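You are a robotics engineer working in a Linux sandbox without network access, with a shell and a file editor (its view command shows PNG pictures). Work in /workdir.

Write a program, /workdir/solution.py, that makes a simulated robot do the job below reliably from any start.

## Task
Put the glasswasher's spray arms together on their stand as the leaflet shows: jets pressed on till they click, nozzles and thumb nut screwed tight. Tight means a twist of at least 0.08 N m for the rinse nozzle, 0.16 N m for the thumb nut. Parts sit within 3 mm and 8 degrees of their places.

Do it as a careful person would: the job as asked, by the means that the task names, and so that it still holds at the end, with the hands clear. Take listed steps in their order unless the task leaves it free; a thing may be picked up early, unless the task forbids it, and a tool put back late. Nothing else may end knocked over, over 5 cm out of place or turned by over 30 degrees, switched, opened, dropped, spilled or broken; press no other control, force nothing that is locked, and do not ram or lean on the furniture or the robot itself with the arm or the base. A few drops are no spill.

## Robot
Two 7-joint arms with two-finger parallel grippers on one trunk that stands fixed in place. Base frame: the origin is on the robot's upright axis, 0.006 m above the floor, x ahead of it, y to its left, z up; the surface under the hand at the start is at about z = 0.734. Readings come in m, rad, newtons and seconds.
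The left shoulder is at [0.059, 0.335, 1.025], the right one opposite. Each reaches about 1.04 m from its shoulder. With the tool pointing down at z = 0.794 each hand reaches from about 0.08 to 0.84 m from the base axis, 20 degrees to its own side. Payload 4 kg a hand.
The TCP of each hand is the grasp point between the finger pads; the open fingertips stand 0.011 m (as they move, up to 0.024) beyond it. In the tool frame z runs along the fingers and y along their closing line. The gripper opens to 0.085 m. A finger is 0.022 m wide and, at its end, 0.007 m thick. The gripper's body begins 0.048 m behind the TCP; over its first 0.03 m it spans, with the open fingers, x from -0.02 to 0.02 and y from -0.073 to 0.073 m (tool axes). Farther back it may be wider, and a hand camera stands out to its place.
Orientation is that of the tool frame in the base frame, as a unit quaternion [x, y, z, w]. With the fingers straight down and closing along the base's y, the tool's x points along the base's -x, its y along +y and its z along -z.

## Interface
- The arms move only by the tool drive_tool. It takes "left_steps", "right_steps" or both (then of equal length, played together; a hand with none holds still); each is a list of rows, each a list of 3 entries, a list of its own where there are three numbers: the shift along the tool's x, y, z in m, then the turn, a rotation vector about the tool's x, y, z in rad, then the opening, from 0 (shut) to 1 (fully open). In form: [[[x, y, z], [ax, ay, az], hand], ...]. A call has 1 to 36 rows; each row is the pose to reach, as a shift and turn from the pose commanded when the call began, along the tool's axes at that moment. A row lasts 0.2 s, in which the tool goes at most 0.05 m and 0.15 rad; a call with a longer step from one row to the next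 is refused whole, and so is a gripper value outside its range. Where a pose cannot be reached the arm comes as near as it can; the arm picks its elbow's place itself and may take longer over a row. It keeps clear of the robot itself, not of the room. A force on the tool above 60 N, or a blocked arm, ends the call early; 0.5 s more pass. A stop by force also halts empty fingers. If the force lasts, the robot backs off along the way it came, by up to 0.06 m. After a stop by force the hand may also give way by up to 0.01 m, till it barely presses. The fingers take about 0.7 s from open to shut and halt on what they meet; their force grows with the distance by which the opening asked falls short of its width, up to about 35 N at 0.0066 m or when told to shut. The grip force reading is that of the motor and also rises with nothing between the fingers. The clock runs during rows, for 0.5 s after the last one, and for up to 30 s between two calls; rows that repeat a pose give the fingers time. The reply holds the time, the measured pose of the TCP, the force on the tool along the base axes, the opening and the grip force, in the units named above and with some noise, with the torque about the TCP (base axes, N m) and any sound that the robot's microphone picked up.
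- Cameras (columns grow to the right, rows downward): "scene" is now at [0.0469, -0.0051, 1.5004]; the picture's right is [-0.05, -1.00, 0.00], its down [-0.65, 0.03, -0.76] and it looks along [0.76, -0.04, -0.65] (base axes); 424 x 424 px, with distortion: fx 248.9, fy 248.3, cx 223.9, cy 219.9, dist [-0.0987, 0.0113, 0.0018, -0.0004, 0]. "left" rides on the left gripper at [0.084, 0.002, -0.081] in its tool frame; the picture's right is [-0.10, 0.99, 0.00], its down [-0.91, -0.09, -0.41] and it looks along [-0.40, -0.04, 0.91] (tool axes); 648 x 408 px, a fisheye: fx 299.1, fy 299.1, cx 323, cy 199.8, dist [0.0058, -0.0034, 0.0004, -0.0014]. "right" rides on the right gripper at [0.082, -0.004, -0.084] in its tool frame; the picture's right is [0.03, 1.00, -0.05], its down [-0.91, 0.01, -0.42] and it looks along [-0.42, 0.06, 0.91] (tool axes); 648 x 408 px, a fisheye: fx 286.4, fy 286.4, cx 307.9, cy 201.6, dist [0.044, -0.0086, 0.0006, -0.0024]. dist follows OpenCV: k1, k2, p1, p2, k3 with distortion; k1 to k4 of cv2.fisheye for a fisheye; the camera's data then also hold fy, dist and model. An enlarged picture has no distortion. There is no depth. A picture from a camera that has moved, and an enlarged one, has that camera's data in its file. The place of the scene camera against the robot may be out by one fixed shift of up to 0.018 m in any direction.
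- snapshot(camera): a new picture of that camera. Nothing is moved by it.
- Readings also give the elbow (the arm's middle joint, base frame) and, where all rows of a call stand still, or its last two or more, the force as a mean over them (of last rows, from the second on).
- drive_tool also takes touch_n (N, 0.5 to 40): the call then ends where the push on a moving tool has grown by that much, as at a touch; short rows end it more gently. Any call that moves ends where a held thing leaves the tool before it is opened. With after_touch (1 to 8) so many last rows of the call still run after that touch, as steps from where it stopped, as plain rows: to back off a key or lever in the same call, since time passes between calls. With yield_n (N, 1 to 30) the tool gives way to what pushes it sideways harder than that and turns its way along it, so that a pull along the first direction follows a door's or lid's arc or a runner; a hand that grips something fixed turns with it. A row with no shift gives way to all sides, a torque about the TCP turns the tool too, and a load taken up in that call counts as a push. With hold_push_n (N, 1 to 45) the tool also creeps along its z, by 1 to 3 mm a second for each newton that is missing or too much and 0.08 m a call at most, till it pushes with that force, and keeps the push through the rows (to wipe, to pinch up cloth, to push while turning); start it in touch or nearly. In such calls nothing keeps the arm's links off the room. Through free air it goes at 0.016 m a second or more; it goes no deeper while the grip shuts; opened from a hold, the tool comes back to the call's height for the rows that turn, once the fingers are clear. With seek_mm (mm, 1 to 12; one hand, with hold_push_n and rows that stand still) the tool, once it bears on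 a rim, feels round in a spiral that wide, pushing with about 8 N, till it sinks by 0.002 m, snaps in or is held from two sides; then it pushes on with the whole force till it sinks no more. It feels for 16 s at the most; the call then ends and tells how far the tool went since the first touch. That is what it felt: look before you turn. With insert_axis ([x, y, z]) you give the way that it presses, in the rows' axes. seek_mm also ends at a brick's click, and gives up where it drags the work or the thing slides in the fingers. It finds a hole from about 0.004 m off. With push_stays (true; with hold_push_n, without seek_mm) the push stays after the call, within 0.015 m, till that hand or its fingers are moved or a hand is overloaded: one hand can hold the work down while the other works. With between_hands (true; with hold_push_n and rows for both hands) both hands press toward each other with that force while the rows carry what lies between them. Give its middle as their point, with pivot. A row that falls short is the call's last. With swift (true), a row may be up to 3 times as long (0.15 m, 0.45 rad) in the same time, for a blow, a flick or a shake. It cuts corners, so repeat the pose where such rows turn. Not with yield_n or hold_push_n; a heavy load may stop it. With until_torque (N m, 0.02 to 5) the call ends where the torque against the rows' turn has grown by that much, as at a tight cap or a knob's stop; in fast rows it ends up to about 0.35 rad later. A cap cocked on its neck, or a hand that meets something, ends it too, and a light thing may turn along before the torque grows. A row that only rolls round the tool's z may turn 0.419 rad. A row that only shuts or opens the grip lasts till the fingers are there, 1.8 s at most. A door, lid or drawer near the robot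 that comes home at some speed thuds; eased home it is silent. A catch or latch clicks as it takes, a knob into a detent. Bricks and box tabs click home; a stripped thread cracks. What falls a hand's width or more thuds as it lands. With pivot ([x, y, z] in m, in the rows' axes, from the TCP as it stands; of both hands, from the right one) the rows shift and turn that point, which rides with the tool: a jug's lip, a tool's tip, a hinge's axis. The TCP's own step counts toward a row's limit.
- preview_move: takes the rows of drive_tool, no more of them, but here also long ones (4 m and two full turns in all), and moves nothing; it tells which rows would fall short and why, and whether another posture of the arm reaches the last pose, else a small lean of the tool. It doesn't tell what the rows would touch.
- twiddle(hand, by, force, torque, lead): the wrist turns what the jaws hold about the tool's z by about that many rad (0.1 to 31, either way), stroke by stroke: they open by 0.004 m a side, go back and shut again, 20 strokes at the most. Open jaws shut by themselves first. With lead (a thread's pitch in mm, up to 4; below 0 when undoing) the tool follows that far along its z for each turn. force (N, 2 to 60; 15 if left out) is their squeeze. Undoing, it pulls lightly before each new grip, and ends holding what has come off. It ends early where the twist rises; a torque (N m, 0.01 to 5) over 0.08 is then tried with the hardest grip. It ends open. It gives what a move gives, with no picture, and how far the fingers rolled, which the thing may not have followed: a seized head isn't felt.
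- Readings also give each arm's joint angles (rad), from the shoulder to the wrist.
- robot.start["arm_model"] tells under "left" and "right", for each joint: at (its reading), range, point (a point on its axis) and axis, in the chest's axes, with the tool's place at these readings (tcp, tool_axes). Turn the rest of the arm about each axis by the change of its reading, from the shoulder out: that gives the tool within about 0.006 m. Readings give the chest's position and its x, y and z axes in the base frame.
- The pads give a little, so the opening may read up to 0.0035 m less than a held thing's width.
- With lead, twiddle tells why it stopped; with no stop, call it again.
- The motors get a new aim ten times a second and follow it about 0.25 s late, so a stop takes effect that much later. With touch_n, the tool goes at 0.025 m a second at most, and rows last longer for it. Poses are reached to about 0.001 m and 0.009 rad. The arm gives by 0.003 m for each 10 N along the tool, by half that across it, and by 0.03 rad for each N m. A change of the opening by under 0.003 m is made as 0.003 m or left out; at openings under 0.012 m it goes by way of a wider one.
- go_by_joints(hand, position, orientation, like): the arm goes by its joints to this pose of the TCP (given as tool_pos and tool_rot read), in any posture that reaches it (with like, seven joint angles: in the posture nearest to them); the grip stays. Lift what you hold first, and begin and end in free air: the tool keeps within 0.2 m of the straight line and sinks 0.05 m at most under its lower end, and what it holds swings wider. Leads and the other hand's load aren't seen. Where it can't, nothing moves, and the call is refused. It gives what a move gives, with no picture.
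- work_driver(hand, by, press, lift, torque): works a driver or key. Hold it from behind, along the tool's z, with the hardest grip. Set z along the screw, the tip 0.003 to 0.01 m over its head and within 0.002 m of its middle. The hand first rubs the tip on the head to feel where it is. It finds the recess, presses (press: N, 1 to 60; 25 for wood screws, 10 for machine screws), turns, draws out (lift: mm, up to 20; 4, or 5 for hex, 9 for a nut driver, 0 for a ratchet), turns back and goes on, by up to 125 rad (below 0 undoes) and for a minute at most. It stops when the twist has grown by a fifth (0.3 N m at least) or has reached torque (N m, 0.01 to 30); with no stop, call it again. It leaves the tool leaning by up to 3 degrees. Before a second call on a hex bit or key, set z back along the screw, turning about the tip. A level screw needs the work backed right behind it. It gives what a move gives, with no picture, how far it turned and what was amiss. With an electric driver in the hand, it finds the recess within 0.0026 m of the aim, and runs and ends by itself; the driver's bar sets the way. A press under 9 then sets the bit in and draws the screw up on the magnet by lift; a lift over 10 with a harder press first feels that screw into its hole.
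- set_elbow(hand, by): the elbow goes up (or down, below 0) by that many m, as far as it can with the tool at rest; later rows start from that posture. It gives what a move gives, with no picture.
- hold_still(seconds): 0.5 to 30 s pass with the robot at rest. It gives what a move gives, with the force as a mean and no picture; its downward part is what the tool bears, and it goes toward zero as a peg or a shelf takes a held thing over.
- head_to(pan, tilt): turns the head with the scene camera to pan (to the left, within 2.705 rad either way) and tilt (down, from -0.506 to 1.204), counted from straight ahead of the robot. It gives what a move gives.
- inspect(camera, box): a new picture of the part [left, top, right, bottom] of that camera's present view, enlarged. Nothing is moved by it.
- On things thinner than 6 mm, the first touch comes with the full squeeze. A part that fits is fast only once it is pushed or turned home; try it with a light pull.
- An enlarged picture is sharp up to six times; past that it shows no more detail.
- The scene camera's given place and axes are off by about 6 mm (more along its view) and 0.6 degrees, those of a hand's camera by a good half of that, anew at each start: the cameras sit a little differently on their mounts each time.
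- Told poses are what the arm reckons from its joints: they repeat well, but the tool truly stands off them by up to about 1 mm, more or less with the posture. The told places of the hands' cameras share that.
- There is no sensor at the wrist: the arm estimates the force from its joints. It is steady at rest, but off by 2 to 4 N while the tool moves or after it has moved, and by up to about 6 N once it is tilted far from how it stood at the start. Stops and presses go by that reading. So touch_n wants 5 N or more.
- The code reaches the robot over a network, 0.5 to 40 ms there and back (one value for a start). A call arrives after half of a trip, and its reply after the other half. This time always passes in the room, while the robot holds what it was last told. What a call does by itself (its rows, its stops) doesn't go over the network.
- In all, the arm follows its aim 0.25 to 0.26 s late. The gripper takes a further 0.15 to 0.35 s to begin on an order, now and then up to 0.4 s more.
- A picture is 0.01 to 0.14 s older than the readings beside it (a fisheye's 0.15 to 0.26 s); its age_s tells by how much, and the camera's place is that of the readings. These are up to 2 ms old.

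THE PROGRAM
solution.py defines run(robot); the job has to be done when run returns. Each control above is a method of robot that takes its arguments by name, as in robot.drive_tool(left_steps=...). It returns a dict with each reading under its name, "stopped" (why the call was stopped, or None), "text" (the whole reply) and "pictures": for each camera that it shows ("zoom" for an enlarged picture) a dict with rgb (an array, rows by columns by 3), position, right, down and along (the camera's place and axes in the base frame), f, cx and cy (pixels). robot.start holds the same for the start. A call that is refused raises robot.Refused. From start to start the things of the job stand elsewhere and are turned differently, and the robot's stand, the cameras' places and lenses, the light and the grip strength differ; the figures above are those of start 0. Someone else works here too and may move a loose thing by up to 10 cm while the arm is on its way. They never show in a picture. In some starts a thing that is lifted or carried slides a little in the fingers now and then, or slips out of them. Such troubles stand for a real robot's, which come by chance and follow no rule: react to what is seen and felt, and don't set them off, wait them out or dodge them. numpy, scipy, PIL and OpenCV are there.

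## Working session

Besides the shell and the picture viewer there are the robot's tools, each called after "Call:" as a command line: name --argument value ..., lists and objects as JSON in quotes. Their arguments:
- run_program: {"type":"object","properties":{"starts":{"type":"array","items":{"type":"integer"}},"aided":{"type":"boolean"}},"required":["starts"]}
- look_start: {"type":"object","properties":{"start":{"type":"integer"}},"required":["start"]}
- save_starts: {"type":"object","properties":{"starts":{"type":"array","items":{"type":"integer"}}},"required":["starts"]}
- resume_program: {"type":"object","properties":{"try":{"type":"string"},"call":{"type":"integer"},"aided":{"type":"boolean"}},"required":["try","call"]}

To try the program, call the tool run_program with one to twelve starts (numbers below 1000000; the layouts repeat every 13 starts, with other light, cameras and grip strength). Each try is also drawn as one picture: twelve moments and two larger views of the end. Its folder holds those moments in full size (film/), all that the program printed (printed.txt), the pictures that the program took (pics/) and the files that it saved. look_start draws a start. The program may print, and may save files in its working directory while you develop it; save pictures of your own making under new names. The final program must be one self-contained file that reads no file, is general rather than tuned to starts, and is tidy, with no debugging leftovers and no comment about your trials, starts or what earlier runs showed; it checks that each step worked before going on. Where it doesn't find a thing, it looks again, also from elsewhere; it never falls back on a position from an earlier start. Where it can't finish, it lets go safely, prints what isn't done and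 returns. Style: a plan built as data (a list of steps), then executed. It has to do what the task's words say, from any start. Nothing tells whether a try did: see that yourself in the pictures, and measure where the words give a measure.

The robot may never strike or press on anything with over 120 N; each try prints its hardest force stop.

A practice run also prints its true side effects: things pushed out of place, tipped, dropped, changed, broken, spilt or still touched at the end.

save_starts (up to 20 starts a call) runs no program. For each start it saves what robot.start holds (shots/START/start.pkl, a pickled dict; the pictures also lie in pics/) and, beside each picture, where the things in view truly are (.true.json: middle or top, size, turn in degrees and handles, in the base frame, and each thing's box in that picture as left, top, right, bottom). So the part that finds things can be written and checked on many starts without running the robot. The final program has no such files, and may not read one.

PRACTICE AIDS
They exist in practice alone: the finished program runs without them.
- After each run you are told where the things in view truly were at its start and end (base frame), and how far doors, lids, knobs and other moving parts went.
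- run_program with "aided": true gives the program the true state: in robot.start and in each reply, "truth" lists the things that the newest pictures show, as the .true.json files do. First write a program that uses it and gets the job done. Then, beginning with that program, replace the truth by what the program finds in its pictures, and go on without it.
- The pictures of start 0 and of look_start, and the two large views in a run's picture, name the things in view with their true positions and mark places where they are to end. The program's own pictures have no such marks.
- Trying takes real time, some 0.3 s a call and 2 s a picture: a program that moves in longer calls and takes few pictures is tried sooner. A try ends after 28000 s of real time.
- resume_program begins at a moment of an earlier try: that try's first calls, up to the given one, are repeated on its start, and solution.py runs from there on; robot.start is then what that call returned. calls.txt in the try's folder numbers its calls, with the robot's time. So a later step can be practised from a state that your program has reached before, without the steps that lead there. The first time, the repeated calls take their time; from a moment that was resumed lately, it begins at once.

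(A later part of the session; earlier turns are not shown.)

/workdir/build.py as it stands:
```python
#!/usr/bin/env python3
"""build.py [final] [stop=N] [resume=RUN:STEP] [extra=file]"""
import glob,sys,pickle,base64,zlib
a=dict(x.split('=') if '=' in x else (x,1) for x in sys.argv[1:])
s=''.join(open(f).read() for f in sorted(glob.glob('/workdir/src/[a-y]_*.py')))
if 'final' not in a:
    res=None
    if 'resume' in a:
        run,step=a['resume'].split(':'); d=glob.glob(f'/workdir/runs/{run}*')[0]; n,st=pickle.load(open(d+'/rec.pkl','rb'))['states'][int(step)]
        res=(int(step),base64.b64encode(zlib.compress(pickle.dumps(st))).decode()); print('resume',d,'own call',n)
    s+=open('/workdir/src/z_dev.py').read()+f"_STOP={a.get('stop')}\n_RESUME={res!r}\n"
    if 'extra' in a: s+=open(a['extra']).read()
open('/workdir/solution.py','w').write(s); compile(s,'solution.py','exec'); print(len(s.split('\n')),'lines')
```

```bash
cd /workdir && cat src/g_moves.py
```

```text
# ---------------------------------------------------------------- moving about the bench

LEANS = (0.0, 0.15, 0.3, 0.42, 0.54, 0.66, 0.8, 0.92)
TWISTS = np.linspace(-1.75, 1.75, 15)
PLAY = 12 * MM
CALIBRATION_VIEWS = ((0, 0.4, 0.21), (0, 0, 0.19), (0.9, 0.1, 0.19), (0.9, 0.55, 0.19), (0, 0.8, 0.19),
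                     (-0.9, 0.55, 0.19), (-0.9, 0.1, 0.19), (0, 0.4, 0.16), (0, 0.4, 0.3))


class Mover:
    """Chooses poses for the hands and takes them there, clear of what is on the bench."""

    def __init__(self, robot):
        self.link, self.bench = Link(robot), Bench()
        self.arms = [Arm(self.link, side) for side in ('right', 'left')]
        self.ahead = float(robot.start['head pan, tilt'][0])

    def strain(self, arm, pose):
        """The cost of a pose by reach, wrist twist and how far the hand juts out of the work area."""
        stretch, twist = arm.stretch(pose), abs(arm.twist(pose))
        if not 0.3 < stretch < REACH or twist > 2.0:
            return math.inf
        shoulders = [other.shoulder + 0.12 * spokes(4) for other in self.arms]
        area = convex(np.vstack(self.bench.trays + shoulders))
        corners = pose @ [(x, y, z) for x, y, z in itertools.product((-0.05, 0.05), (-0.05, 0.05), (-0.1, -0.33))]
        jut = max(0.0, -min(inside(area, point) for point in [*corners, pose @ (arm.mount.p + 0.02 * X)]))
        return (max(0.0, stretch - 0.68) / 0.04) ** 2 + (twist / 1.3) ** 2 + (jut / 0.03) ** 2

    def crowding(self, arm, pose, body, obstacles):
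        """The cost of a pose by how near the hand comes to things, there and on the way down to it."""
        points = pose.inverse @ obstacles[norm(obstacles - pose.p) < 0.28]
        if body.rise(points, pose.R[2], 1.5 * MM) > 0:
            return math.inf
        return (max(0.0, 9 * MM - body.distance(points)) / (4 * MM)) ** 2

    def cost(self, arm, pose, body, obstacles, headroom):
        cost = max(self.strain(arm, pose), self.strain(arm, pose + headroom * Z))
        return cost + self.crowding(arm, pose, body, obstacles) if math.isfinite(cost) else cost

    def clear_of(self, pose, body, obstacles, margin):
        """The pose, raised as far as the hand needs to be clear of the obstacles."""
        points = pose.inverse @ obstacles[norm(obstacles - pose.p) < 0.35]
        return pose + body.rise(points, pose.R[2], margin) * Z

    def carry(self, arm, goal):
        """Goes up, across and down to a pose, no higher than what lies between calls for."""
        start, body, obstacles = arm.pose, arm.body(), self.bench.obstacles(arm.held)
        line = [start] + arm.line(start, goal, 15 * MM, 0.08)
        margin = 22 * MM if len(line) > 9 else 9 * MM
        heights = np.array([self.clear_of(pose, body, obstacles, margin).p[2] for pose in line])
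        heights = np.minimum(np.maximum.accumulate(heights), np.maximum.accumulate(heights[::-1])[::-1])
        places = np.arange(len(line))
        heights = (heights - 15 * MM * (abs(places[:, None] - places) - 1).clip(min=0)).max(axis=1)
        poses = [start]
        for pose in [pose + (height - pose.p[2]) * Z for pose, height in zip(line, heights)] + [goal]:
            poses += arm.line(poses[-1], arm.within_reach(pose))
        arm.follow(poses[1:])

    def rise(self, arm):
        """Takes a hand straight up over all the work."""
        if arm.pose.p[2] < self.bench.overhead - 5 * MM:
            arm.lift(self.bench.overhead - arm.pose.p[2], 25 * MM)

    def travel(self, arm, goal):
        """Takes a hand to a pose, with the other hand out of its way."""
        for other in self.arms:
            if other is not arm:
                self.park(other)
        arm.parked = False
        far = norm((goal.p - arm.pose.p)[:2]) > 0.2 or abs(arm.twist(goal) - arm.twist(arm.pose)) > 0.6
        if not arm.held and (far or abs(arm.reading('joint angles')[2] - ELBOW_IN) > 0.55):
            self.rise(arm)
            arm.jump(arm.within_reach(goal + max(0.0, self.bench.overhead - goal.p[2]) * Z))
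        self.carry(arm, goal)

    def park(self, arm):
        if not arm.parked:
            self.rise(arm)
            point = arm.shoulder + 0.3 * heading(self.ahead)
            goal = Pose(np.r_[point[:2], self.bench.overhead + 0.08], tool_axes(self.ahead))
            if not arm.jump(goal):
                arm.glide(goal)
            arm.parked = True

    def nearest_arm(self, point):
        return min(self.arms, key=lambda arm: norm(arm.shoulder - point) - 0.05 * arm.calibrated - 0.03 * (not arm.parked))

    def overlook(self, arm, point, half, height=0.39, twist=0.0):
        """A picture of a square of the bench from above."""
        point = self.bench.floor(point)
        options = []
        for lean, aside in itertools.product((0.25, 0.4, 0.55, 0.7), (0, -0.3, 0.3)):
            yaw = arm.bearing(point) + twist + aside
            axes = tool_axes(yaw, lean)
            eye = point + height * (math.cos(lean - 0.25) * Z - math.sin(lean - 0.25) * heading(yaw))
            pose = Pose(eye - axes @ arm.camera.p, axes)
            pose += max(0.0, self.bench.overhead - pose.p[2]) * Z
            options.append((self.strain(arm, pose) + 8 * lean, pose))
        if not cheapest(options):
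            raise Trouble(f'the {arm.side} hand cannot get over {point.round(2)}')
        self.travel(arm, cheapest(options)[1])
        if not arm.held and arm.opening < FULL_GAP:
            arm.open(FULL_GAP)
        return arm.look(point + half * spokes(8))

    def viewpoint(self, arm, pose, point, earlier, slant=0.0):
        """A pose near the given one from which a point shows past the hand, and differently than before."""
        body, obstacles, assembly = arm.body(), self.bench.obstacles(arm.held), self.bench.assembly()
        marks = point + MM * Z + 9 * MM * np.vstack([spokes(8), NO_SHIFT])
        marks = marks[~assembly.hides(marks, point + Z)]
        options = []
        for shift in grid(0.06, 0.02) * (1 + 2 * slant):
            candidate = self.clear_of(arm.within_reach(pose + shift + 24 * MM * Z) + -6 * MM * Z, body, obstacles, 12 * MM)
            camera = candidate @ arm.camera
            sight = unit(camera.p - point)
            hidden = (body.hides(candidate.inverse @ marks, arm.camera @ (25 * MM * Z)) | assembly.hides(marks, camera.p)).mean()
            cost = 20 * hidden + norm(candidate.p - pose.p) / 0.05 + 0.5 * self.strain(arm, candidate)
            cost += (max(0.0, math.acos(-sight @ camera.R[:, 2]) - 0.4) / 0.05) ** 2
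            if earlier:
                cost += (max(0.0, 0.3 - norm(sight - unit(earlier[0].pose.p - point))) / 0.08) ** 2
            else:
                cost += ((norm(sight[:2]) - slant) / (0.05 if slant else 0.15)) ** 2
            options.append((cost, candidate))
        if not cheapest(options):
            raise Trouble(f'the {arm.side} hand cannot get a view of {point.round(2)}')
        return cheapest(options)[1]

    def calibrate(self, arm, name, top):
        """Looks at the top of one part from many sides to learn how the hand's camera truly sits.

        The first time, this also gives the size of the kit and the height of the table.
        """
        bench = self.bench
        kind = bench.kit[name]
        guess = np.r_[np.zeros(6), top, 1.0]
        doubt = np.r_[[3 * MM] * 3, [0.005] * 3, 0.01, 0.01, (MM, 0.003) if bench.measured else (0.015, 0.06)]
        state, sightings = guess, []

        def misses(values):
            error, found = Pose(values[:3], turn(values[3:6])), [(values - guess) / doubt]
            for camera, seen in sightings:
                miss = (camera @ error).inverse @ values[6:9] - seen * values[9]
                found.append((miss - 0.6 * unit(seen) * (miss @ unit(seen))) / (0.2 * MM))
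            return np.concatenate(found)

        for twist, lean, distance in CALIBRATION_VIEWS:
            top = state[6:9]
            axes = tool_axes(arm.bearing(top) + twist, lean)
            pose = Pose(top - axes @ (arm.camera @ (distance * Z)), axes)
            pose += max(0.0, bench.table + 0.075 - pose.p[2]) * Z
            if self.strain(arm, pose) > 2.5:
                continue
            if not arm.jump(pose + 50 * MM * Z):
                continue
            arm.glide(pose)
            view = arm.look(top + (kind.radius + 14 * MM) * spokes(8))
            shape = kind.core.at(Pose(-kind.height * state[9] * Z), state[9])
            poses = [Pose(top + share * (view.pose.p - top)) for share in np.linspace(-0.12, 0.12, 11)]
            score, found = search([view], shape, poses, grid(14 * MM, MM), MM, [5 * MM] * 3 + [0] * 3, kind.colour)[0]
            if score < 0.45:
                raise Trouble(f'the {name} is not where it was seen')
            sightings.append((view.pose @ arm.mount_error.inverse, view.pose.inverse @ found.p / state[9]))
            state = least_squares(misses, state, x_scale=doubt, loss='soft_l1').x
            arm.mount_error = Pose(state[:3], turn(state[3:6]))
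        if len(sightings) < 3 or np.percentile(abs(misses(state)), 85) > 4:
            raise Trouble(f'the views of the {arm.side} camera do not agree')
        arm.calibrated = True
        if not bench.measured:
            bench.table += state[8] - kind.height * state[9] - bench.floor(state[6:9])[2]
            bench.size, bench.measured = bench.size * state[9], True
            bench.kit = make_kit(bench.size)

    def choose_grasp(self, part, goals, headroom, best_lean):
        """The hand and grip for taking a part to one of the goals, given as (cost, pose).

        Returns the arm, the part's pose, the tool's pose on the part, and the goal.
        """
        width = 2 * part.kind.radius
        obstacles = self.bench.obstacles(part)
        options = []
        for arm in self.arms:
            body = arm.body(width + PLAY)
            for lean, skew in itertools.product(LEANS, [0] if part.kind.round else [0, -0.1, 0.1, -0.2, 0.2]):
                hold = upright(NO_SHIFT[0], skew) @ grip_pose(width, lean)
                yaws = arm.bearing(part.pose.p) + TWISTS if part.kind.round else part.pose.yaw + np.array([0, math.pi])
                starts = [upright(part.pose.p, yaw) for yaw in yaws]
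                start = cheapest((self.cost(arm, pose @ hold, body, obstacles, 50 * MM), pose) for pose in starts)
                end = start and cheapest((cost + self.cost(arm, pose @ hold, body, obstacles, headroom), pose)
                                         for cost, pose in goals)
                if end:
                    cost = start[0] + end[0] + ((lean - best_lean) / 0.3) ** 2 + 25 * abs(skew) + 30 * (not arm.calibrated)
                    cost += 10 * norm(part.pose.p - arm.shoulder)
                    options.append((cost, arm, start[1], hold, end[1]))
        for _, arm, start, hold, end in sorted(options, key=lambda option: option[0]):
            if arm.posture(start @ hold) is not None and arm.posture(end @ hold) is not None:
                return arm, start, hold, end
        raise Trouble(f'no hand can take the {part.kind.name} to its place')

    def close_in(self, arm, pose):
        """Lowers the open fingers round something."""
        height = arm.pose.p[2] - pose.p[2]
        arm.follow(arm.line(arm.pose, pose + height * Z) + [pose + (height - 4 * MM) * Z])
        if arm.feel(pose, 8, 3 * MM) and norm(arm.pose.p - pose.p) > 2 * MM:
            raise Trouble('the fingers met something on their way down')

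    def pick(self, arm, part, hold):
        """Takes up a loose part."""
        kind = part.kind
        over = part.pose @ hold + (kind.height + 14 * MM) * Z
        if arm.pose.p[2] > self.bench.overhead - 10 * MM or arm.opening > 2 * kind.radius + PLAY:
            arm.open(2 * kind.radius + PLAY)
        self.travel(arm, over)
        if arm.opening != 2 * kind.radius + PLAY:
            arm.open(2 * kind.radius + PLAY)
        self.bench.check_loose(part, arm.look(part.middle + (kind.radius * (1 if kind.round else 2) + 14 * MM) * spokes(8)))
        self.close_in(arm, part.pose @ hold)
        part.came_from = part.pose
        arm.shut_on(2 * kind.radius)
        part.attach(arm)
        part.local += -part.local.p[1] * Y
        arm.held = part
        arm.lift(20 * MM, 7 * MM)

    def let_go(self, arm, parent=None, pose=None):
        part, arm.held = arm.held, None
        part.attach(parent, pose)
        arm.open(2 * part.kind.radius + PLAY)

    def shove(self, thing, grips, width, shift, angle):
        """Grips a thing of the assembly, slides it by a shift and swings it by an angle round the spindle.

        grips: frames on the thing, on the line between the fingers at the height of their lowest corner.
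        """
        bench = self.bench

        def moved(pose, share):
            return pose.turned(share * angle * Z, bench.stand.pose.p) + share * shift

        moving = [other for other in bench.things if other.rides_on(bench.stand if norm(shift) else thing)]
        everything, resting = bench.obstacles(), bench.obstacles(*moving)
        options = []
        for arm in (arm for arm in self.arms if arm.calibrated):
            body = arm.body(width + PLAY)
            for grip, lean in itertools.product(grips, LEANS):
                hold = grip @ grip_pose(width, lean, 0)
                pose = thing.pose @ hold
                cost = self.cost(arm, pose, body, everything, 60 * MM) + (lean / 0.5) ** 2 + 0.5 * arm.parked
                for share in (0.33, 0.67, 1):
                    cost += self.cost(arm, moved(pose, share), body, resting, 60 * MM) / 3 if math.isfinite(cost) else 0
                options.append((cost, arm, hold, grip))
        if not cheapest(options):
            raise Trouble(f'no hand can get hold of the {thing.kind.name}')
        _, arm, hold, grip = cheapest(options)
        arm.open(width + PLAY)
        over = self.clear_of(thing.pose @ hold + 45 * MM * Z, arm.body(0), everything, 15 * MM)
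        self.travel(arm, arm.within_reach(over))
        expected = thing.pose @ grip.p
        bench.track([arm.look(bench.assembly().skin[:, 0])])
        if norm(thing.pose @ grip.p - expected) > 8 * MM:
            raise Trouble(f'the {thing.kind.name} has moved')
        level = upright(thing.pose @ grip.p, (thing.pose @ grip).yaw) @ grip.inverse @ hold
        self.close_in(arm, level)
        arm.shut_on(width)
        start, count = arm.pose, 4 + int(norm(shift) / (4 * MM) + abs(angle) / 0.05)
        arm.drive([moved(start, i / count) for i in range(1, count + 1)])
        carried = bench.stand if norm(shift) else thing
        carried.pose = moved(carried.pose, 1)
        arm.open(width + PLAY)
        arm.lift(over.p[2] - level.p[2], 10 * MM)
        return arm
```

```bash
cd /workdir && cat src/h_job.py src/i_plan.py src/z_dev.py
```

```text
# ---------------------------------------------------------------- the steps of the job

ARM_SAG, SCREWING_REACH = 0.062, 0.68
BAR_GRIPS = {'wash arm': ((44, 92), 27, 4), 'rinse arm': ((44, 62), 13, 3)}


class Job(Mover):
    """The things that the plan's steps do. Each checks its result and may be called again."""

    def find_trays(self):
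        """Finds the trays roughly with the head's camera, before and after the arms draw back."""
        pictures = [self.link.call('snapshot', camera='scene')['pictures']['scene']]
        for arm in self.arms:
            self.park(arm)
        pan, tilt = self.link.robot.start['head pan, tilt']
        for aside in (0, -0.4, 0.4):
            if aside:
                self.link.call('head_to', pan=float(pan + aside), tilt=float(tilt))
                self.link.call('hold_still', seconds=0.5)
            pictures.append(self.link.call('snapshot', camera='scene')['pictures']['scene'])
            views = [View(picture, camera_pose(picture)) for picture in pictures]
            outlines = tray_outlines(views, self.bench.table, 0.4 * heading(self.ahead), 0.75)
            self.bench.trays = [outline for outline in outlines if norm(outline.mean(axis=0)[:2]) < 1.0][:2]
            if len(self.bench.trays) == 2:
                return
        raise Trouble('two trays are not to be seen')

    def outline_tray(self, arm, index):
        """Measures a tray from the hand that is over it."""
        bench = self.bench
        middle = bench.trays[index].mean(axis=0)
        outlines = tray_outlines([arm.look()], bench.table + TRAY_RIM, middle, 0.3)
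        if not outlines or norm(outlines[0].mean(axis=0) - middle) > 0.15:
            raise Trouble('a tray is not where it was seen')
        bench.trays[index] = outlines[0]

    def calibrate_cameras(self):
        bench = self.bench
        for index in range(len(bench.trays)):
            arm = self.nearest_arm(bench.trays[index].mean(axis=0))
            if arm.calibrated:
                continue
            view = self.overlook(arm, bench.trays[index].mean(axis=0), 0.19)
            self.outline_tray(arm, index)
            middle, between = bench.trays[index].mean(axis=0), np.mean(bench.trays, axis=(0, 1))
            options = []
            for scale, name in itertools.product([1] if bench.measured else [0.92, 1, 1.08], ('bush', 'wash arm', 'sleeve', 'jet')):
                kind = make_kit(bench.size * scale)[name]
                for score, pose in bench.candidates([view], kind.core, kind.core, kind.colour, middle, 0.15, 2):
                    top = pose @ (kind.height * Z)
                    awkward = norm(top - between) + 3 * max(0.0, norm((top - arm.shoulder)[:2]) - 0.65)
                    if score > 0.4:
                        options.append((awkward - 60 * min(kind.radius / scale, 16 * MM) - 0.3 * score, name, top))
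            if not options:
                raise Trouble('no part is to be seen on a tray')
            self.calibrate(arm, *cheapest(options)[1:])

    def find_parts(self):
        """Looks over the trays, and then round them, till every part is found."""
        bench = self.bench
        for index in sorted(range(len(bench.trays)), key=lambda i: self.nearest_arm(bench.trays[i].mean(axis=0)).parked):
            if bench.missing():
                middle = bench.trays[index].mean(axis=0)
                arm = self.nearest_arm(middle)
                view = self.overlook(arm, middle, 0.2)
                self.outline_tray(arm, index)
                bench.take_stock(view, middle, 0.2)
        if bench.missing():
            raise Trouble('not found: ' + ', '.join(kind.name for kind in bench.missing()))

    def find_stand(self):
        between = np.mean(self.bench.trays, axis=(0, 1))
        for shift, twist in ((0, 0), (-0.08, 0.5), (0.08, -0.5)):
            point = between + shift * heading(self.ahead)
            view = self.overlook(self.nearest_arm(point), point, 0.19, twist=twist)
            if self.bench.find_stand([view], point, 0.15):
                return
        raise Trouble('the stand is not to be seen')

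    def review(self, arm=None):
        """Looks at the whole assembly from above."""
        point = self.bench.stand.pose.p
        view = self.overlook(arm or self.nearest_arm(point), point, 0.17, 0.35)
        self.bench.track([view])
        return view

    def shortfall(self, pose):
        """How far the worst of the three threads would be out of an upright hand's reach, with the stand at a pose."""
        threads = pose @ np.outer([0, *STUDS], self.bench.size * Y)
        distances = [norm((threads - arm.shoulder)[:, :2]) for arm in self.arms if arm.calibrated]
        return max(0.0, float(np.min(distances, axis=0).max()) - SCREWING_REACH)

    def elbow_room(self, pose):
        """How far the stand's plate would be from the trays, and the wash arm from the loose parts."""
        bench = self.bench
        plate = pose @ (np.array([(x, y, 0) for x in (-75, 0, 75) for y in (-60, 0, 60)]) * bench.size)
        blade = pose @ np.outer(np.linspace(-130, 130, 14), bench.size * X)
        parts = np.vstack([part.points for part in bench.loose if part.kind.round] + [np.full((1, 3), 9.0)])[::3]
        return (-max(inside(tray, corner) for tray in bench.trays for corner in plate),
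                norm((parts[:, None] - blade)[..., :2]).min())

    def slide_stand(self, shift):
        bench = self.bench
        if 'rinse arm' in bench.fitted:
            arm = self.shove_arm(bench.fitted['rinse arm'], shift, 0)
        else:
            stack = max(thing.local.p[2] + thing.kind.height if thing.parent else 45 * MM for thing in bench.fitted.values())
            grips = [upright((stack + 5 * MM) * Z, yaw) @ Pose(10 * MM * X) for yaw in np.arange(0, 2 * math.pi, 0.3)]
            arm = self.shove(bench.stand, grips, 2 * bench.stand.kind.radius, shift, 0)
        self.review(arm)

    def shove_arm(self, part, shift, angle):
        places, width, low = BAR_GRIPS[part.kind.name]
        size = self.bench.size
        grips = [upright(np.array([side * x, 0, low]) * size, yaw) for x in places for side in (-1, 1) for yaw in (0, math.pi)]
        return self.shove(part, grips, width * size, shift, angle)

    def draw_stand_near(self):
        """Slides the stand to where an upright hand reaches all three threads."""
        bench = self.bench
        for _ in range(2):
            pose, table = bench.stand.pose, convex(np.vstack(bench.trays))
            least = min(8 * MM, self.elbow_room(pose)[0] - MM)
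            options = []
            for shift in grid(0.2, 0.01):
                cost = norm(shift) + 4 * self.shortfall(pose + shift) + 8 * max(0.0, 55 * MM - inside(table, pose.p + shift))
                if cost < 0.8:
                    plate, blade = self.elbow_room(pose + shift)
                    if min(plate, self.elbow_room(pose + shift / 2)[0]) > least:
                        options.append((cost + 2 * max(0.0, 25 * MM - plate) + 2 * max(0.0, 50 * MM - blade), shift))
            if not options or norm(cheapest(options)[1]) < 15 * MM:
                return
            self.slide_stand(cheapest(options)[1])

    def return_stand(self):
        """Slides the stand back to where it stood."""
        for _ in range(3):
            shift = (self.bench.stand_began.p - self.bench.stand.pose.p) * [1, 1, 0]
            if norm(shift) < 30 * MM:
                return
            self.slide_stand(shift - 12 * MM * unit(shift))
        raise Trouble('the stand does not go back to its place')

    def true_up(self, tolerance=0.05):
        """Swings the spray arms to the directions that the leaflet shows."""
        bench = self.bench
        for _ in range(5):
            arms = [part for part in bench.fitted.values() if part.seat and not part.kind.round]
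            angles = [wrap(bench.stand.pose.yaw + part.seat.yaw - part.pose.yaw, math.pi) for part in arms]
            if max(map(abs, angles), default=0) < tolerance:
                return
            worst = int(np.argmax(np.abs(angles)))
            self.review(self.shove_arm(arms[worst], NO_SHIFT[0], angles[worst]))
        raise Trouble('the spray arms do not stay as the leaflet shows')

    def fetch(self, seat):
        """Takes up a part for a seat. Returns the arm and the part's heading on the stand."""
        bench = self.bench
        self.find_parts()
        kind, home = bench.kit[seat.kind], bench.point(seat, seat.z)
        on_spindle = seat.on == 'stand' and seat.z < 100
        goals = [(3 * (drop > 0) + (0 if kind.round or step % 12 == 0 else 12 + abs(wrap(step, 12))),
                  upright(home + drop * Z, bench.stand.pose.yaw + seat.yaw + step * math.pi / 12))
                 for step in range(24) for drop in ((0, 20 * MM) if on_spindle else (0,))]
        headroom = (seat.tip - seat.z) * bench.size + 20 * MM
        parts = sorted((part for part in bench.loose if part.kind.name == seat.kind), key=lambda part: norm(part.pose.p - home))
        for part in parts:
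            try:
                arm, part.pose, hold, goal = self.choose_grasp(part, goals, headroom, 0.5 if seat.z < 50 and on_spindle else 0.15)
            except Trouble:
                continue
            self.pick(arm, part, hold)
            return arm, goal.yaw - bench.stand.pose.yaw
        raise Trouble(f'no hand can take a {seat.kind} to its place')

    def study(self, arm, where, pose_at):
        """Takes two pictures of a point of the assembly, from about where the hand is to work on it."""
        bench, part, views = self.bench, arm.held, []
        for wide in (True, False):
            point = where()
            self.travel(arm, self.viewpoint(arm, pose_at(point), point, views))
            marks = bench.assembly().skin[:, 0] if wide else point + 30 * MM * spokes(8)
            if part:
                view = arm.look(np.vstack([marks, part.middle + (part.kind.radius + 12 * MM) * spokes(8)]))
                bench.check_held(part, view)
                views.append(view.behind(part.kind.shape.at(part.pose)))
            else:
                views.append(arm.look(marks))
            bench.track(views)
        return views

    def lower_on(self, arm, seat, yaw):
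        """Lines the held part up over its seat and lowers it on, as far as the hand has room to."""
        bench, part, parent = self.bench, arm.held, self.bench.fitted[seat.on]
        length = (seat.tip - seat.z) * bench.size

        def pose_at(point):
            return upright(point, bench.stand.pose.yaw + yaw) @ part.local.inverse

        for _ in range(3):
            views = self.study(arm, lambda: bench.point(seat, seat.tip), pose_at)
            tip = bench.sight(parent, bench.point(seat, seat.tip), views)
            mouth = pose_at(tip)
            self.carry(arm, mouth + 12 * MM * Z)
            arm.glide(mouth + 6 * MM * Z)
            arm.glide(mouth + 2.5 * MM * Z)
            if parent is bench.stand:
                lowest_tip = tip[2]
                end = self.clear_of(mouth + (MM - length) * Z, finger_shape(arm.gap + PLAY) + arm.wrist, bench.obstacles(part), 1.5 * MM)
            else:
                lowest_tip = parent.pose.p[2] + (seat.tip - ARM_SAG * abs(seat.x)) * bench.size
                end = mouth + (lowest_tip - tip[2] - length - 8 * MM) * Z
            arm.feel(end)
            if lowest_tip - part.pose.p[2] > seat.engaged * bench.size:
                return
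            arm.lift(mouth.p[2] + 10 * MM - arm.pose.p[2], 4 * MM)
        raise Trouble(f'the {part.kind.name} does not go on')

    def leave(self, arm, seat):
        """Lets go of a part on its seat and sees that it sits there."""
        bench, part, parent = self.bench, arm.held, self.bench.fitted[seat.on]
        rest = max(0.0, (seat.tip - seat.z - 2 * seat.engaged) if seat.pitch else 0.0)
        self.let_go(arm, parent, parent.pose @ upright(np.array([seat.x, 0, seat.z + rest]) * bench.size, part.pose.yaw - parent.pose.yaw))
        bench.loose.remove(part)
        bench.fitted[seat.name], part.seat = part, seat
        top = max(bench.point(seat, seat.tip)[2], part.pose.p[2] + part.kind.height)
        arm.lift(top + 34 * MM - arm.pose.p[2], 10 * MM)
        arm.open(FULL_GAP)
        self.travel(arm, self.viewpoint(arm, arm.pose, part.pose @ (part.kind.height * Z), [], 0.45))
        views = [arm.look(bench.assembly().skin[:, 0])]
        bench.track(views)
        height = bench.height_on(seat, views, (seat.tip - seat.z) * bench.size)
        if height is None or height > rest * bench.size + 3 * MM:
            raise Trouble(f'the {part.kind.name} is not seen on its seat')
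        self.true_up(0.08)

    def put_on(self, seat):
        """Puts a part on the spindle, or loosely on its thread."""
        if seat.name not in self.bench.fitted:
            arm, yaw = self.fetch(seat)
            self.lower_on(arm, seat, yaw)
            self.leave(arm, seat)

    def click_on(self, seat):
        """Presses a jet on to its peg till it clicks."""
        if seat.name in self.bench.fitted:
            return
        arm, yaw = self.fetch(seat)
        self.lower_on(arm, seat, yaw)
        for _ in range(14):
            if 'snap' in str(self.link.readings.get('heard')):
                self.leave(arm, seat)
                return
            arm.drive([arm.pose + -1.5 * MM * Z, arm.pose + -3 * MM * Z])
        raise Trouble('the jet does not click')

    def screw_tight(self, seat):
        """Turns a nozzle or the nut down its thread till it withstands the torque."""
        bench, part = self.bench, self.bench.fitted[seat.name]
        width, height = 2 * part.kind.radius, part.kind.height
        hold, obstacles = grip_pose(width, 0, 4 * MM), bench.obstacles(part)
        best = cheapest((self.cost(arm, upright(part.pose.p, arm.bearing(part.pose.p) + twist) @ hold, arm.body(width + PLAY), obstacles, 20 * MM)
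                         + 0.3 * arm.parked, arm, arm.bearing(part.pose.p) + twist)
                        for arm in self.arms if arm.calibrated for twist in TWISTS)
        if not best:
            raise Trouble(f'no hand can stand upright over the {part.kind.name}')
        _, arm, yaw = best

        def pose_at(top):
            return upright(top - height * Z, yaw) @ hold

        arm.open(width + PLAY)
        views = self.study(arm, lambda: part.pose @ (height * Z), pose_at)
        pose = pose_at(bench.sight(part, part.pose @ (height * Z), views))
        self.carry(arm, pose + (height + 2 * MM) * Z)
        self.close_in(arm, pose)
        turned = 0.0
        for _ in range(14):
            reply = self.link.call('twiddle', hand=arm.side, by=2 * math.pi, force=15, torque=seat.torque, lead=seat.pitch)
            rolled, tight = float(reply['fingers rolled']), 'torque' in str(reply['stopped'])
            turned += rolled
            if tight and rolled < 0.3:
                break
            arm.glide(pose + -min(turned / (2 * math.pi) * seat.pitch * MM, part.local.p[2] - seat.z * bench.size) * Z)
        else:
            raise Trouble(f'the {part.kind.name} does not get tight')
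        part.local = upright(np.array([seat.x, 0, seat.z]) * bench.size)
        arm.open(width + PLAY)
        arm.lift(height + 12 * MM, 8 * MM)
        self.review(arm)
        self.true_up(0.08)

    def withdraw(self):
        for arm in self.arms:
            self.park(arm)

    def recover(self):
        raise RuntimeError('no recovery yet')


# ---------------------------------------------------------------- the plan

Seat = namedtuple('Seat', 'name kind on x z tip engaged yaw pitch torque', defaults=(0.0, 0.0, 0.0))
Step = namedtuple('Step', 'words action arguments', defaults=((),))

LOWER_BUSH = Seat('lower bush', 'bush', 'stand', 0, 20, SPINDLE_TIP, 40)
WASH_ARM = Seat('wash arm', 'wash arm', 'stand', 0, 34, SPINDLE_TIP, 40)
JETS = [Seat(f'jet {i + 1}', 'jet', 'wash arm', x, PEG_FOOT, PEG_TIP, 3.5) for i, x in enumerate(PEGS)]
SLEEVE = Seat('sleeve', 'sleeve', 'stand', 0, 58, SPINDLE_TIP, 40)
RINSE_ARM = Seat('rinse arm', 'rinse arm', 'stand', 0, 88, SPINDLE_TIP, 25, math.pi / 2)
NOZZLES = [Seat(f'nozzle {i + 1}', 'nozzle', 'rinse arm', x, STUD_FOOT, STUD_TIP, 2.5, pitch=1.0, torque=0.15)
           for i, x in enumerate(STUDS)]
UPPER_BUSH = Seat('upper bush', 'bush', 'stand', 0, 108, SPINDLE_TIP, 20)
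NUT = Seat('thumb nut', 'nut', 'stand', 0, 124, SPINDLE_TIP, 2, pitch=1.25, torque=0.25)

PLAN = [
    Step('find the trays', Job.find_trays),
    Step('calibrate the hand cameras', Job.calibrate_cameras),
    Step('find the parts', Job.find_parts),
    Step('find the stand', Job.find_stand),
    Step('draw the stand within reach', Job.draw_stand_near),
    *[Step(f'put on the {seat.name}', Job.put_on, (seat,)) for seat in (LOWER_BUSH, WASH_ARM)],
    *[Step(f'click on {seat.name}', Job.click_on, (seat,)) for seat in JETS],
    *[Step(f'put on the {seat.name}', Job.put_on, (seat,)) for seat in (SLEEVE, RINSE_ARM)],
    *[Step(f'put on {seat.name}', Job.put_on, (seat,)) for seat in NOZZLES],
    *[Step(f'screw {seat.name} tight', Job.screw_tight, (seat,)) for seat in NOZZLES],
    *[Step(f'put on the {seat.name}', Job.put_on, (seat,)) for seat in (UPPER_BUSH, NUT)],
    Step('screw the thumb nut tight', Job.screw_tight, (NUT,)),
    Step('slide the stand back', Job.return_stand),
    Step('set the arms as the leaflet shows', Job.true_up),
]
ATTEMPTS = 5


def carry_out(job, step):
    """Does one step, with a fresh start after each trouble; tells whether it got done."""
    for _ in range(ATTEMPTS):
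        try:
            step.action(job, *step.arguments)
            return True
        except Trouble as trouble:
            print(f'{step.words}: {trouble}')
            job.recover()
    return False


def run(robot):
    job = Job(robot)
    left = list(itertools.dropwhile(lambda step: carry_out(job, step), PLAN))
    job.withdraw()
    print('Not done: ' + '; '.join(step.words for step in left) if left else 'The spray arms are assembled.')


# ================= development harness =================
import builtins as _b, pickle as _pk, time as _tm, traceback as _tb, sys as _sys, base64 as _b64, zlib as _zl
np.set_printoptions(precision=4,suppress=True,linewidth=200)
_D=dict(n=0,truth={},rec=[],log=None,job=None,t=0,fresh=[])
_NAMES={'stand':'spindle stand','bush':'bearing bush','sleeve':'spacer sleeve','nut':'thumb nut','jet':'wash jet','nozzle':'rinse nozzle','wash arm':'wash arm','rinse arm':'rinse arm'}
def _log(*a):
    if _D['log']: _b.print(*a,file=_D['log'],flush=True)
def print(*a):
    _log('!!',*a); _b.print(*a)
def _r(v,k=1,n=1): return '['+' '.join(f'{x*k:.{n}f}' for x in np.ravel(v))+']'
class _Rec:
    def __init__(s,robot): s._r=robot; s.start=robot.start; s.Refused=robot.Refused; s._keep('start',{},robot.start)
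    def _keep(s,name,kw,r):
        e={k:v for k,v in r.items() if k not in('pictures','text')}
        e['pictures']={c:{k:(v if k!='rgb' else None) for k,v in p.items()} for c,p in (r.get('pictures') or {}).items()}
        _D['rec'].append((name,kw,e))
        if r.get('truth'): _D['fresh']=r['truth']
    def __getattr__(s,name):
        def f(**kw):
            _D['n']+=1
            try: r=getattr(s._r,name)(**kw)
            except s.Refused as e:
                _log(f' #{_D["n"]} {name} REFUSED {e}'); _D['rec'].append((name,kw,str(e))); raise
            s._keep(name,kw,r)
            if 't' in r:
                _D['t']=r['t']; h=kw.get('hand') or ('left' if 'left_steps' in kw else 'right')
                opt={k:v for k,v in kw.items() if k not in('left_steps','right_steps','hand','position','orientation','like')}
                ex={k:r[k] for k in('heard','fingers rolled','strokes') if r.get(k) is not None}
                q=r[h+'_joint angles']
                _log(f' #{_D["n"]} {name[:5]} {h[0]} n={len(kw.get(h+"_steps",[]))} t={r["t"]:.0f} p={_r(r[h+"_tool_pos"],1000)} F={_r(r[h+"_contact_force"],1,0)} gap={r[h+"_finger_gap"]*1000:.1f} q3={q[2]:.2f} q4={q[3]:.2f} q7={q[6]:.1f}',opt or '',ex or '',str(r['stopped'] or '')[:90])
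            else: _log(f' #{_D["n"]} {name}',kw.get('box',''))
            return r
        return f
def _vs(thing):
    c=[t for t in _D['fresh'] if t['name']==_NAMES[thing.kind.name]]
    if not c: return ''
    h={'wash arm':27/24,'rinse arm':22/20}.get(thing.kind.name,1)*thing.kind.height
    m=thing.pose@(h/2*Z); t=min(c,key=lambda t:norm(np.array(t['centre'])-m))
    y='' if thing.kind.round else f' yaw {np.degrees(wrap(thing.pose.yaw-np.radians(t["yaw"]),np.pi)):.1f}'
    return f'{thing.kind.name} err{_r(m-t["centre"],1000)}{y} tilt {np.degrees(np.arccos(min(1,thing.pose.R[2,2]))):.1f}/{t["tilt"]}'
def _after(cls,name,fn):
    old=getattr(cls,name)
    def new(self,*a,**k):
        r=old(self,*a,**k); _log('   ',name,fn(self,r,*a)); return r
    setattr(cls,name,new)
_search=search
def search(*a,**k):
    r=_search(*a,**k); who=_sys._getframe(1).f_code.co_name
    if who not in('candidates','<listcomp>'): _log('      search',who,_r([s for s,_ in r],1,2))
    return r
_after(Bench,'candidates',lambda s,r,v,core,shape,col,*a:f'{col} r={norm(core.edges[:,0,:2]).max()*1000:.0f} '+' '.join(f'{x:.2f}' for x,_ in r))
_after(Bench,'take_stock',lambda s,r,*a:' '.join((_vs(t) or t.kind.name).split(' tilt')[0].replace(' err','') for t in s.loose))
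_after(Bench,'check_loose',lambda s,r,p,*a:_vs(p))
_held=Bench.check_held
def _ch(s,p,v,*a):
    l=p.local; r=_held(s,p,v,*a); d=l.inverse@p.local
    _log('    check_held',f'{match(v,p.kind.shape,p.pose):.2f} d{_r(d@(p.kind.height/2*Z)-p.kind.height/2*Z,1000)} r{_r(np.degrees(turn_vector(d.R)))}',_vs(p)); return r
Bench.check_held=_ch
_after(Bench,'track',lambda s,r,*a:f'{_r(s.stand.pose.p,1000)} {np.degrees(s.stand.pose.yaw):.1f} '+'; '.join((f'rel {np.degrees(wrap(t.local.yaw,np.pi)):.1f} ' if t.parent else '')+_vs(t) for t in s.fitted.values() if not t.kind.round))
_after(Bench,'find_stand',lambda s,r,*a:r and _vs(s.stand))
_after(Bench,'sight',lambda s,r,t,p,*a:f'{_r(r,1000)} moved {_r(r-p,1000)}')
_after(Bench,'height_on',lambda s,r,seat,*a:(None if r is None else round(r*1000,1),_vs(s.fitted[seat.name]) if seat.name in s.fitted else ''))
_after(Mover,'calibrate',lambda s,r,arm,name,*a:f'{arm.side} {name} {_r(arm.mount.R@arm.mount_error.p,1000)} {_r(np.degrees(turn_vector(arm.mount_error.R)),1,2)} size {s.bench.size*1000:.4f} table {s.bench.table:.4f}')
_after(Mover,'choose_grasp',lambda s,r,*a:f'{r[0].side} lean {math.acos(min(1,-(r[1]@r[2]).R[2,2])):.2f} twist {r[0].twist(r[1]@r[2]):.2f}->{r[0].twist(r[3]@r[2]):.2f} stretch {r[0].stretch(r[1]@r[2]):.3f}->{r[0].stretch(r[3]@r[2]):.3f}')
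_after(Job,'outline_tray',lambda s,r,arm,i:f'{_r(s.bench.trays[i].mean(0),1000,0)} {_r(norm(np.diff(s.bench.trays[i],axis=0))[:2],1000,0)}')
def _state(job):
    b=job.bench; P=lambda p:p and (p.p,p.R)
    names={id(t):n for n,t in b.fitted.items()}
    return dict(arms=[(P(a.mount_error),a.calibrated,a.opening,a.parked,a.rest,a.joint_points,a.joint_axes,P(a.rest_pose),P(a.mount)) for a in job.arms],ahead=job.ahead,
        bench=(b.table,b.size,b.measured,b.trays,P(b.stand_began)),loose=[(t.kind.name,P(t.pose)) for t in b.loose],
        fitted=[(n,t.kind.name,P(t.local),names.get(id(t.parent))) for n,t in b.fitted.items()])
def _restore(job,s):
    b=job.bench; Q=lambda p:p and Pose(*p); job.ahead=s['ahead']
    for a,v in zip(job.arms,s['arms']):
        a.mount_error,a.calibrated,a.opening,a.parked,a.rest,a.joint_points,a.joint_axes,a.rest_pose,a.mount=Q(v[0]),*v[1:7],Q(v[7]),Q(v[8])
    b.table,b.size,b.measured,b.trays,p=s['bench']; b.stand_began=Q(p); b.kit=make_kit(b.size)
    b.loose=[Thing(b.kit[k],Q(p)) for k,p in s['loose']]
    seats={x.name:x for st in PLAN for x in st.arguments if isinstance(x,Seat)}
    for n,k,p,par in s['fitted']:
        t=b.fitted[n]=Thing(b.kit[k],Q(p)); t.parent=b.fitted.get(par); t.seat=seats.get(n)
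_carry=carry_out
def carry_out(job,step):
    i=PLAN.index(step)
    if _RESUME and i<_RESUME[0]: return True
    if _RESUME and i==_RESUME[0]: _restore(job,_pk.loads(_zl.decompress(_b64.b64decode(_RESUME[1]))))
    if _STOP is not None and i>=_STOP: raise KeyboardInterrupt
    _D['job']=job; _D.setdefault('states',{})[i]=(_D['n'],_state(job))
    _log(f'== {i} {step.words}  (call {_D["n"]}, t {_D["t"]:.0f}, cpu {_tm.process_time():.0f}, wall {_tm.time()-_D["t0"]:.0f})')
    return _carry(job,step)
_run=run
def run(robot,save=True):
    _D['log']=_D['log'] or open('log.txt','w'); _D['t0']=_tm.time()
    try: _run(_Rec(robot))
    except KeyboardInterrupt: pass
    except Exception: _log(_tb.format_exc()[-700:]); _b.print('CRASH')
    _log(f'== end (call {_D["n"]}, t {_D["t"]:.0f}, cpu {_tm.process_time():.0f}, wall {_tm.time()-_D["t0"]:.0f})')
    if save: _pk.dump(dict(rec=_D['rec'],states=_D.get('states'),resume=_RESUME),open('rec.pkl','wb'))
```

```bash
cd /workdir && cat tmp/lg.sh tmp/last.sh tmp/ed.py tmp/dev.py tmp/replay.py; ls runs | tail -5; ./build.py resume=018:4; nproc
```

```text
#!/bin/bash
# lg.sh [run prefix] from-step to-step [all]
d=$(ls -d /workdir/runs/$1* | tail -1)
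awk -v a=$2 -v b=${3:-99} '/^== /{s=($2=="end")?s:$2} s>=a&&s<=b' $d/log.txt | if [ -z "$4" ]; then grep -v "^ #[0-9]* \(drive\|go_by\|inspect\|snapshot\)[^{]*$"; else cat; fi | sed 's/stopped in row/stop/; s/(\(left\|right\) hand)//; s/the force on the tool changed by as much as was asked.*/touch/; s/  */ /g' | cut -c1-200
#!/bin/bash
ls -d /workdir/runs/* | tail -1
def ed(f,*pairs):
    f='/workdir/src/'+f; s=open(f).read()
    for a,b in zip(pairs[::2],pairs[1::2]):
        assert s.count(a)==1,(f,s.count(a),a); s=s.replace(a,b)
    open(f,'w').write(s)
def fn(f,name,new):
    """replace a def (any indent) by new text"""
    import re
    f='/workdir/src/'+f; L=open(f).read().split('\n')
    i=[k for k,l in enumerate(L) if re.match(r'\s*def '+name+r'\(',l)]; assert len(i)==1,(name,i); i=i[0]
    ind=len(L[i])-len(L[i].lstrip()); j=i+1
    while j<len(L) and (not L[j].strip() or len(L[j])-len(L[j].lstrip())>ind): j+=1
    while not L[j-1].strip(): j-=1
    L[i:j]=new.strip('\n').split('\n') if new.strip() else []
    if not new.strip():
        while i<len(L) and not L[i].strip() and not L[i-1].strip() and (ind or not L[i-2].strip()): del L[i]
    open(f,'w').write('\n'.join(L))
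import glob,pickle,sys,time
sys.path.insert(0,'/workdir/tmp')
from mont import mont
for _f in sorted(glob.glob('/workdir/src/[a-y]_*.py')): exec(compile(open(_f).read(),_f,'exec'))
np.set_printoptions(precision=4,suppress=True,linewidth=180)
def draw(view,items,crop=True,up=1):
    im=np.ascontiguousarray(view.raw if hasattr(view,'raw') else view.rgb).astype(np.uint8); im=cv2.resize(im,None,fx=up,fy=up,interpolation=cv2.INTER_CUBIC); allp=[]
    for k,(sh,po) in enumerate(items):
        px=(view.trace(sh,po)[1]+0.5)*up-0.5; allp+=list(px)
        for u,v in px: cv2.circle(im,(int(round(u*16)),int(round(v*16))),16,[(255,0,0),(255,0,255),(0,255,255),(255,128,0)][k%4],-1,cv2.LINE_AA,4)
    if crop and allp:
        a=np.array(allp); c=(a.min(0)+a.max(0))/2; h=(a.max(0)-a.min(0)).max()/2+20
        im=cv2.getRectSubPix(im,(int(2*h),int(2*h)),tuple(map(float,c)))
    return im
def truth(e,name,near=None):
    c=[t for t in e['truth'] if t['name']==name]
    if near is not None: c.sort(key=lambda t:np.linalg.norm(np.array(t['centre'])[:2]-near[:2]))
    t=c[0]; return upright([*t['centre'][:2],t['foot_top_z'][0]],np.radians(t['yaw']))
def toolpose(e):
    r=e['read']; h=e['cam']; return Pose(r[h+'_tool_pos'],Rotation.from_quat(r[h+'_tool_rot']).as_matrix())
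"""exec after setting RUN; gives replay(hooks) which reruns the current src on recorded replies"""
exec(open('/workdir/tmp/dev.py').read())
exec(compile(open('/workdir/src/z_dev.py').read(),'z_dev','exec'))
import builtins,io,os
print=builtins.print
from PIL import Image
class Done(BaseException): pass
class Fake:
    class Refused(Exception): pass
    def __init__(s,run,skip=0):
        s.d=sorted(glob.glob(f'/workdir/runs/{run}*'))[-1]; s.data=pickle.load(open(s.d+'/rec.pkl','rb')); s.rec=s.data['rec']
        files=sorted(glob.glob(s.d+'/pics/*.png'),key=lambda f:int(os.path.basename(f).split('_')[0])); s.files={}
        n0=len(s.rec[0][2]['pictures']); 
        for f in files[:n0]: s.files[0,f.split('_')[-1][:-4]]=f
        it=iter(files[n0:])
        for i,(n,kw,e) in enumerate(s.rec):
            if i and not isinstance(e,str):
                for c in e['pictures']: s.files[i,c]=next(it,None)
        s.start=s.get(0); s.i=0
    def get(s,i):
        e=dict(s.rec[i][2]); e['pictures']={c:dict(p,rgb=np.array(Image.open(s.files[i,c]).convert('RGB'))) for c,p in e['pictures'].items()}; return e
    def __getattr__(s,name):
        def f(**kw):
            s.i+=1
            if s.i>=len(s.rec) or s.rec[s.i][0]!=name: print('replay diverges at',s.i,name,s.i<len(s.rec) and s.rec[s.i][0]); raise Done
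            if isinstance(s.rec[s.i][2],str): raise s.Refused(s.rec[s.i][2])
            return s.get(s.i)
        return f
def job_at(run,step):
    f=Fake(run); r=_Rec(f); job=Job(r); n,st=f.data['states'][step]; _restore(job,st); f.i=_D['n']=n
    job.link.readings=[e for _,_,e in f.rec[:n+1] if not isinstance(e,str) and 't' in e][-1]; job.fake=f
    return job
CALLS=[]
_s2=search
def search(views,shape,*a,**k):
    r=_s2(views,shape,*a,**k); CALLS.append(dict(n=_D['n'],who=sys._getframe(1).f_code.co_name,views=views,shape=shape,a=a,k=k,r=r)); return r
def replay(run,step,last=None,log=False):
    job=job_at(run,step); _D['log']=sys.stdout if log else None
    try:
        for i in range(step,(last or step)+1): _carry(job,PLAN[i])
    except (Done,RuntimeError): pass
    return job
def show(calls,cols=3,size=500,k=1,up=2):
    mont([draw(v,[(c['shape'],p) for _,p in c['r'][:k]],up=up) for c in calls for v in c['views']],cols,size,'/workdir/tmp/a.png')
015_start0
017_start0
018_start0
019_start0
020_start0
resume /workdir/runs/018_start0 own call 70
1671 lines
2
```

Call:
resume_program --try "018_start0" --call 70 --aided true

```text
start 0: the program ran to its end; ended at 222 s after 41 calls; force stops 0; side effects: none; picture: runs/021_start0/film.png
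truly, at the start (base frame, m): spindle stand middle [0.729, -0.067, 0.806], turned -69.0 degrees; bearing bush middle [0.573, -0.329, 0.745], turned -89.0 degrees; wash arm middle [0.743, 0.354, 0.752], turned -10.0 degrees; spacer sleeve middle [0.744, -0.363, 0.754], turned 157.0 degrees; rinse arm middle [0.677, -0.484, 0.749], turned -16.0 degrees; bearing bush middle [0.548, -0.384, 0.745], turned 11.0 degrees; wash jet middle [0.791, 0.259, 0.747], turned 75.0 degrees; wash jet middle [0.689, 0.273, 0.747], turned -137.0 degrees; wash jet middle [0.675, 0.203, 0.747], turned 87.0 degrees; wash jet middle [0.776, 0.178, 0.747], turned 176.0 degrees; rinse nozzle middle [0.655, -0.345, 0.749], turned 145.0 degrees; rinse nozzle middle [0.632, -0.388, 0.749], turned -6.0 degrees; thumb nut middle [0.718, -0.422, 0.748], turned -159.0 degrees; parts tray middle [0.673, -0.405, 0.741], turned -95.0 degrees; parts tray middle [0.736, 0.269, 0.741], turned -93.0 degrees
truly, at the end (base frame, m): spindle stand middle [0.602, -0.093, 0.806], turned -71.0 degrees; bearing bush middle [0.602, -0.094, 0.763], turned -27.0 degrees; wash arm middle [0.743, 0.354, 0.752], turned -10.0 degrees; spacer sleeve middle [0.744, -0.363, 0.754], turned 157.0 degrees; rinse arm middle [0.677, -0.484, 0.749], turned -16.0 degrees; bearing bush middle [0.548, -0.384, 0.745], turned 11.0 degrees; wash jet middle [0.791, 0.259, 0.747], turned 75.0 degrees; wash jet middle [0.689, 0.273, 0.747], turned -137.0 degrees; wash jet middle [0.675, 0.203, 0.747], turned 87.0 degrees; wash jet middle [0.776, 0.178, 0.747], turned 176.0 degrees; rinse nozzle middle [0.655, -0.345, 0.749], turned 145.0 degrees; rinse nozzle middle [0.632, -0.388, 0.749], turned -6.0 degrees; thumb nut middle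 [0.718, -0.422, 0.748], turned -159.0 degrees; parts tray middle [0.736, 0.269, 0.741], turned -93.0 degrees
put on the wash arm: no hand can take a wash arm to its place
CRASH
```

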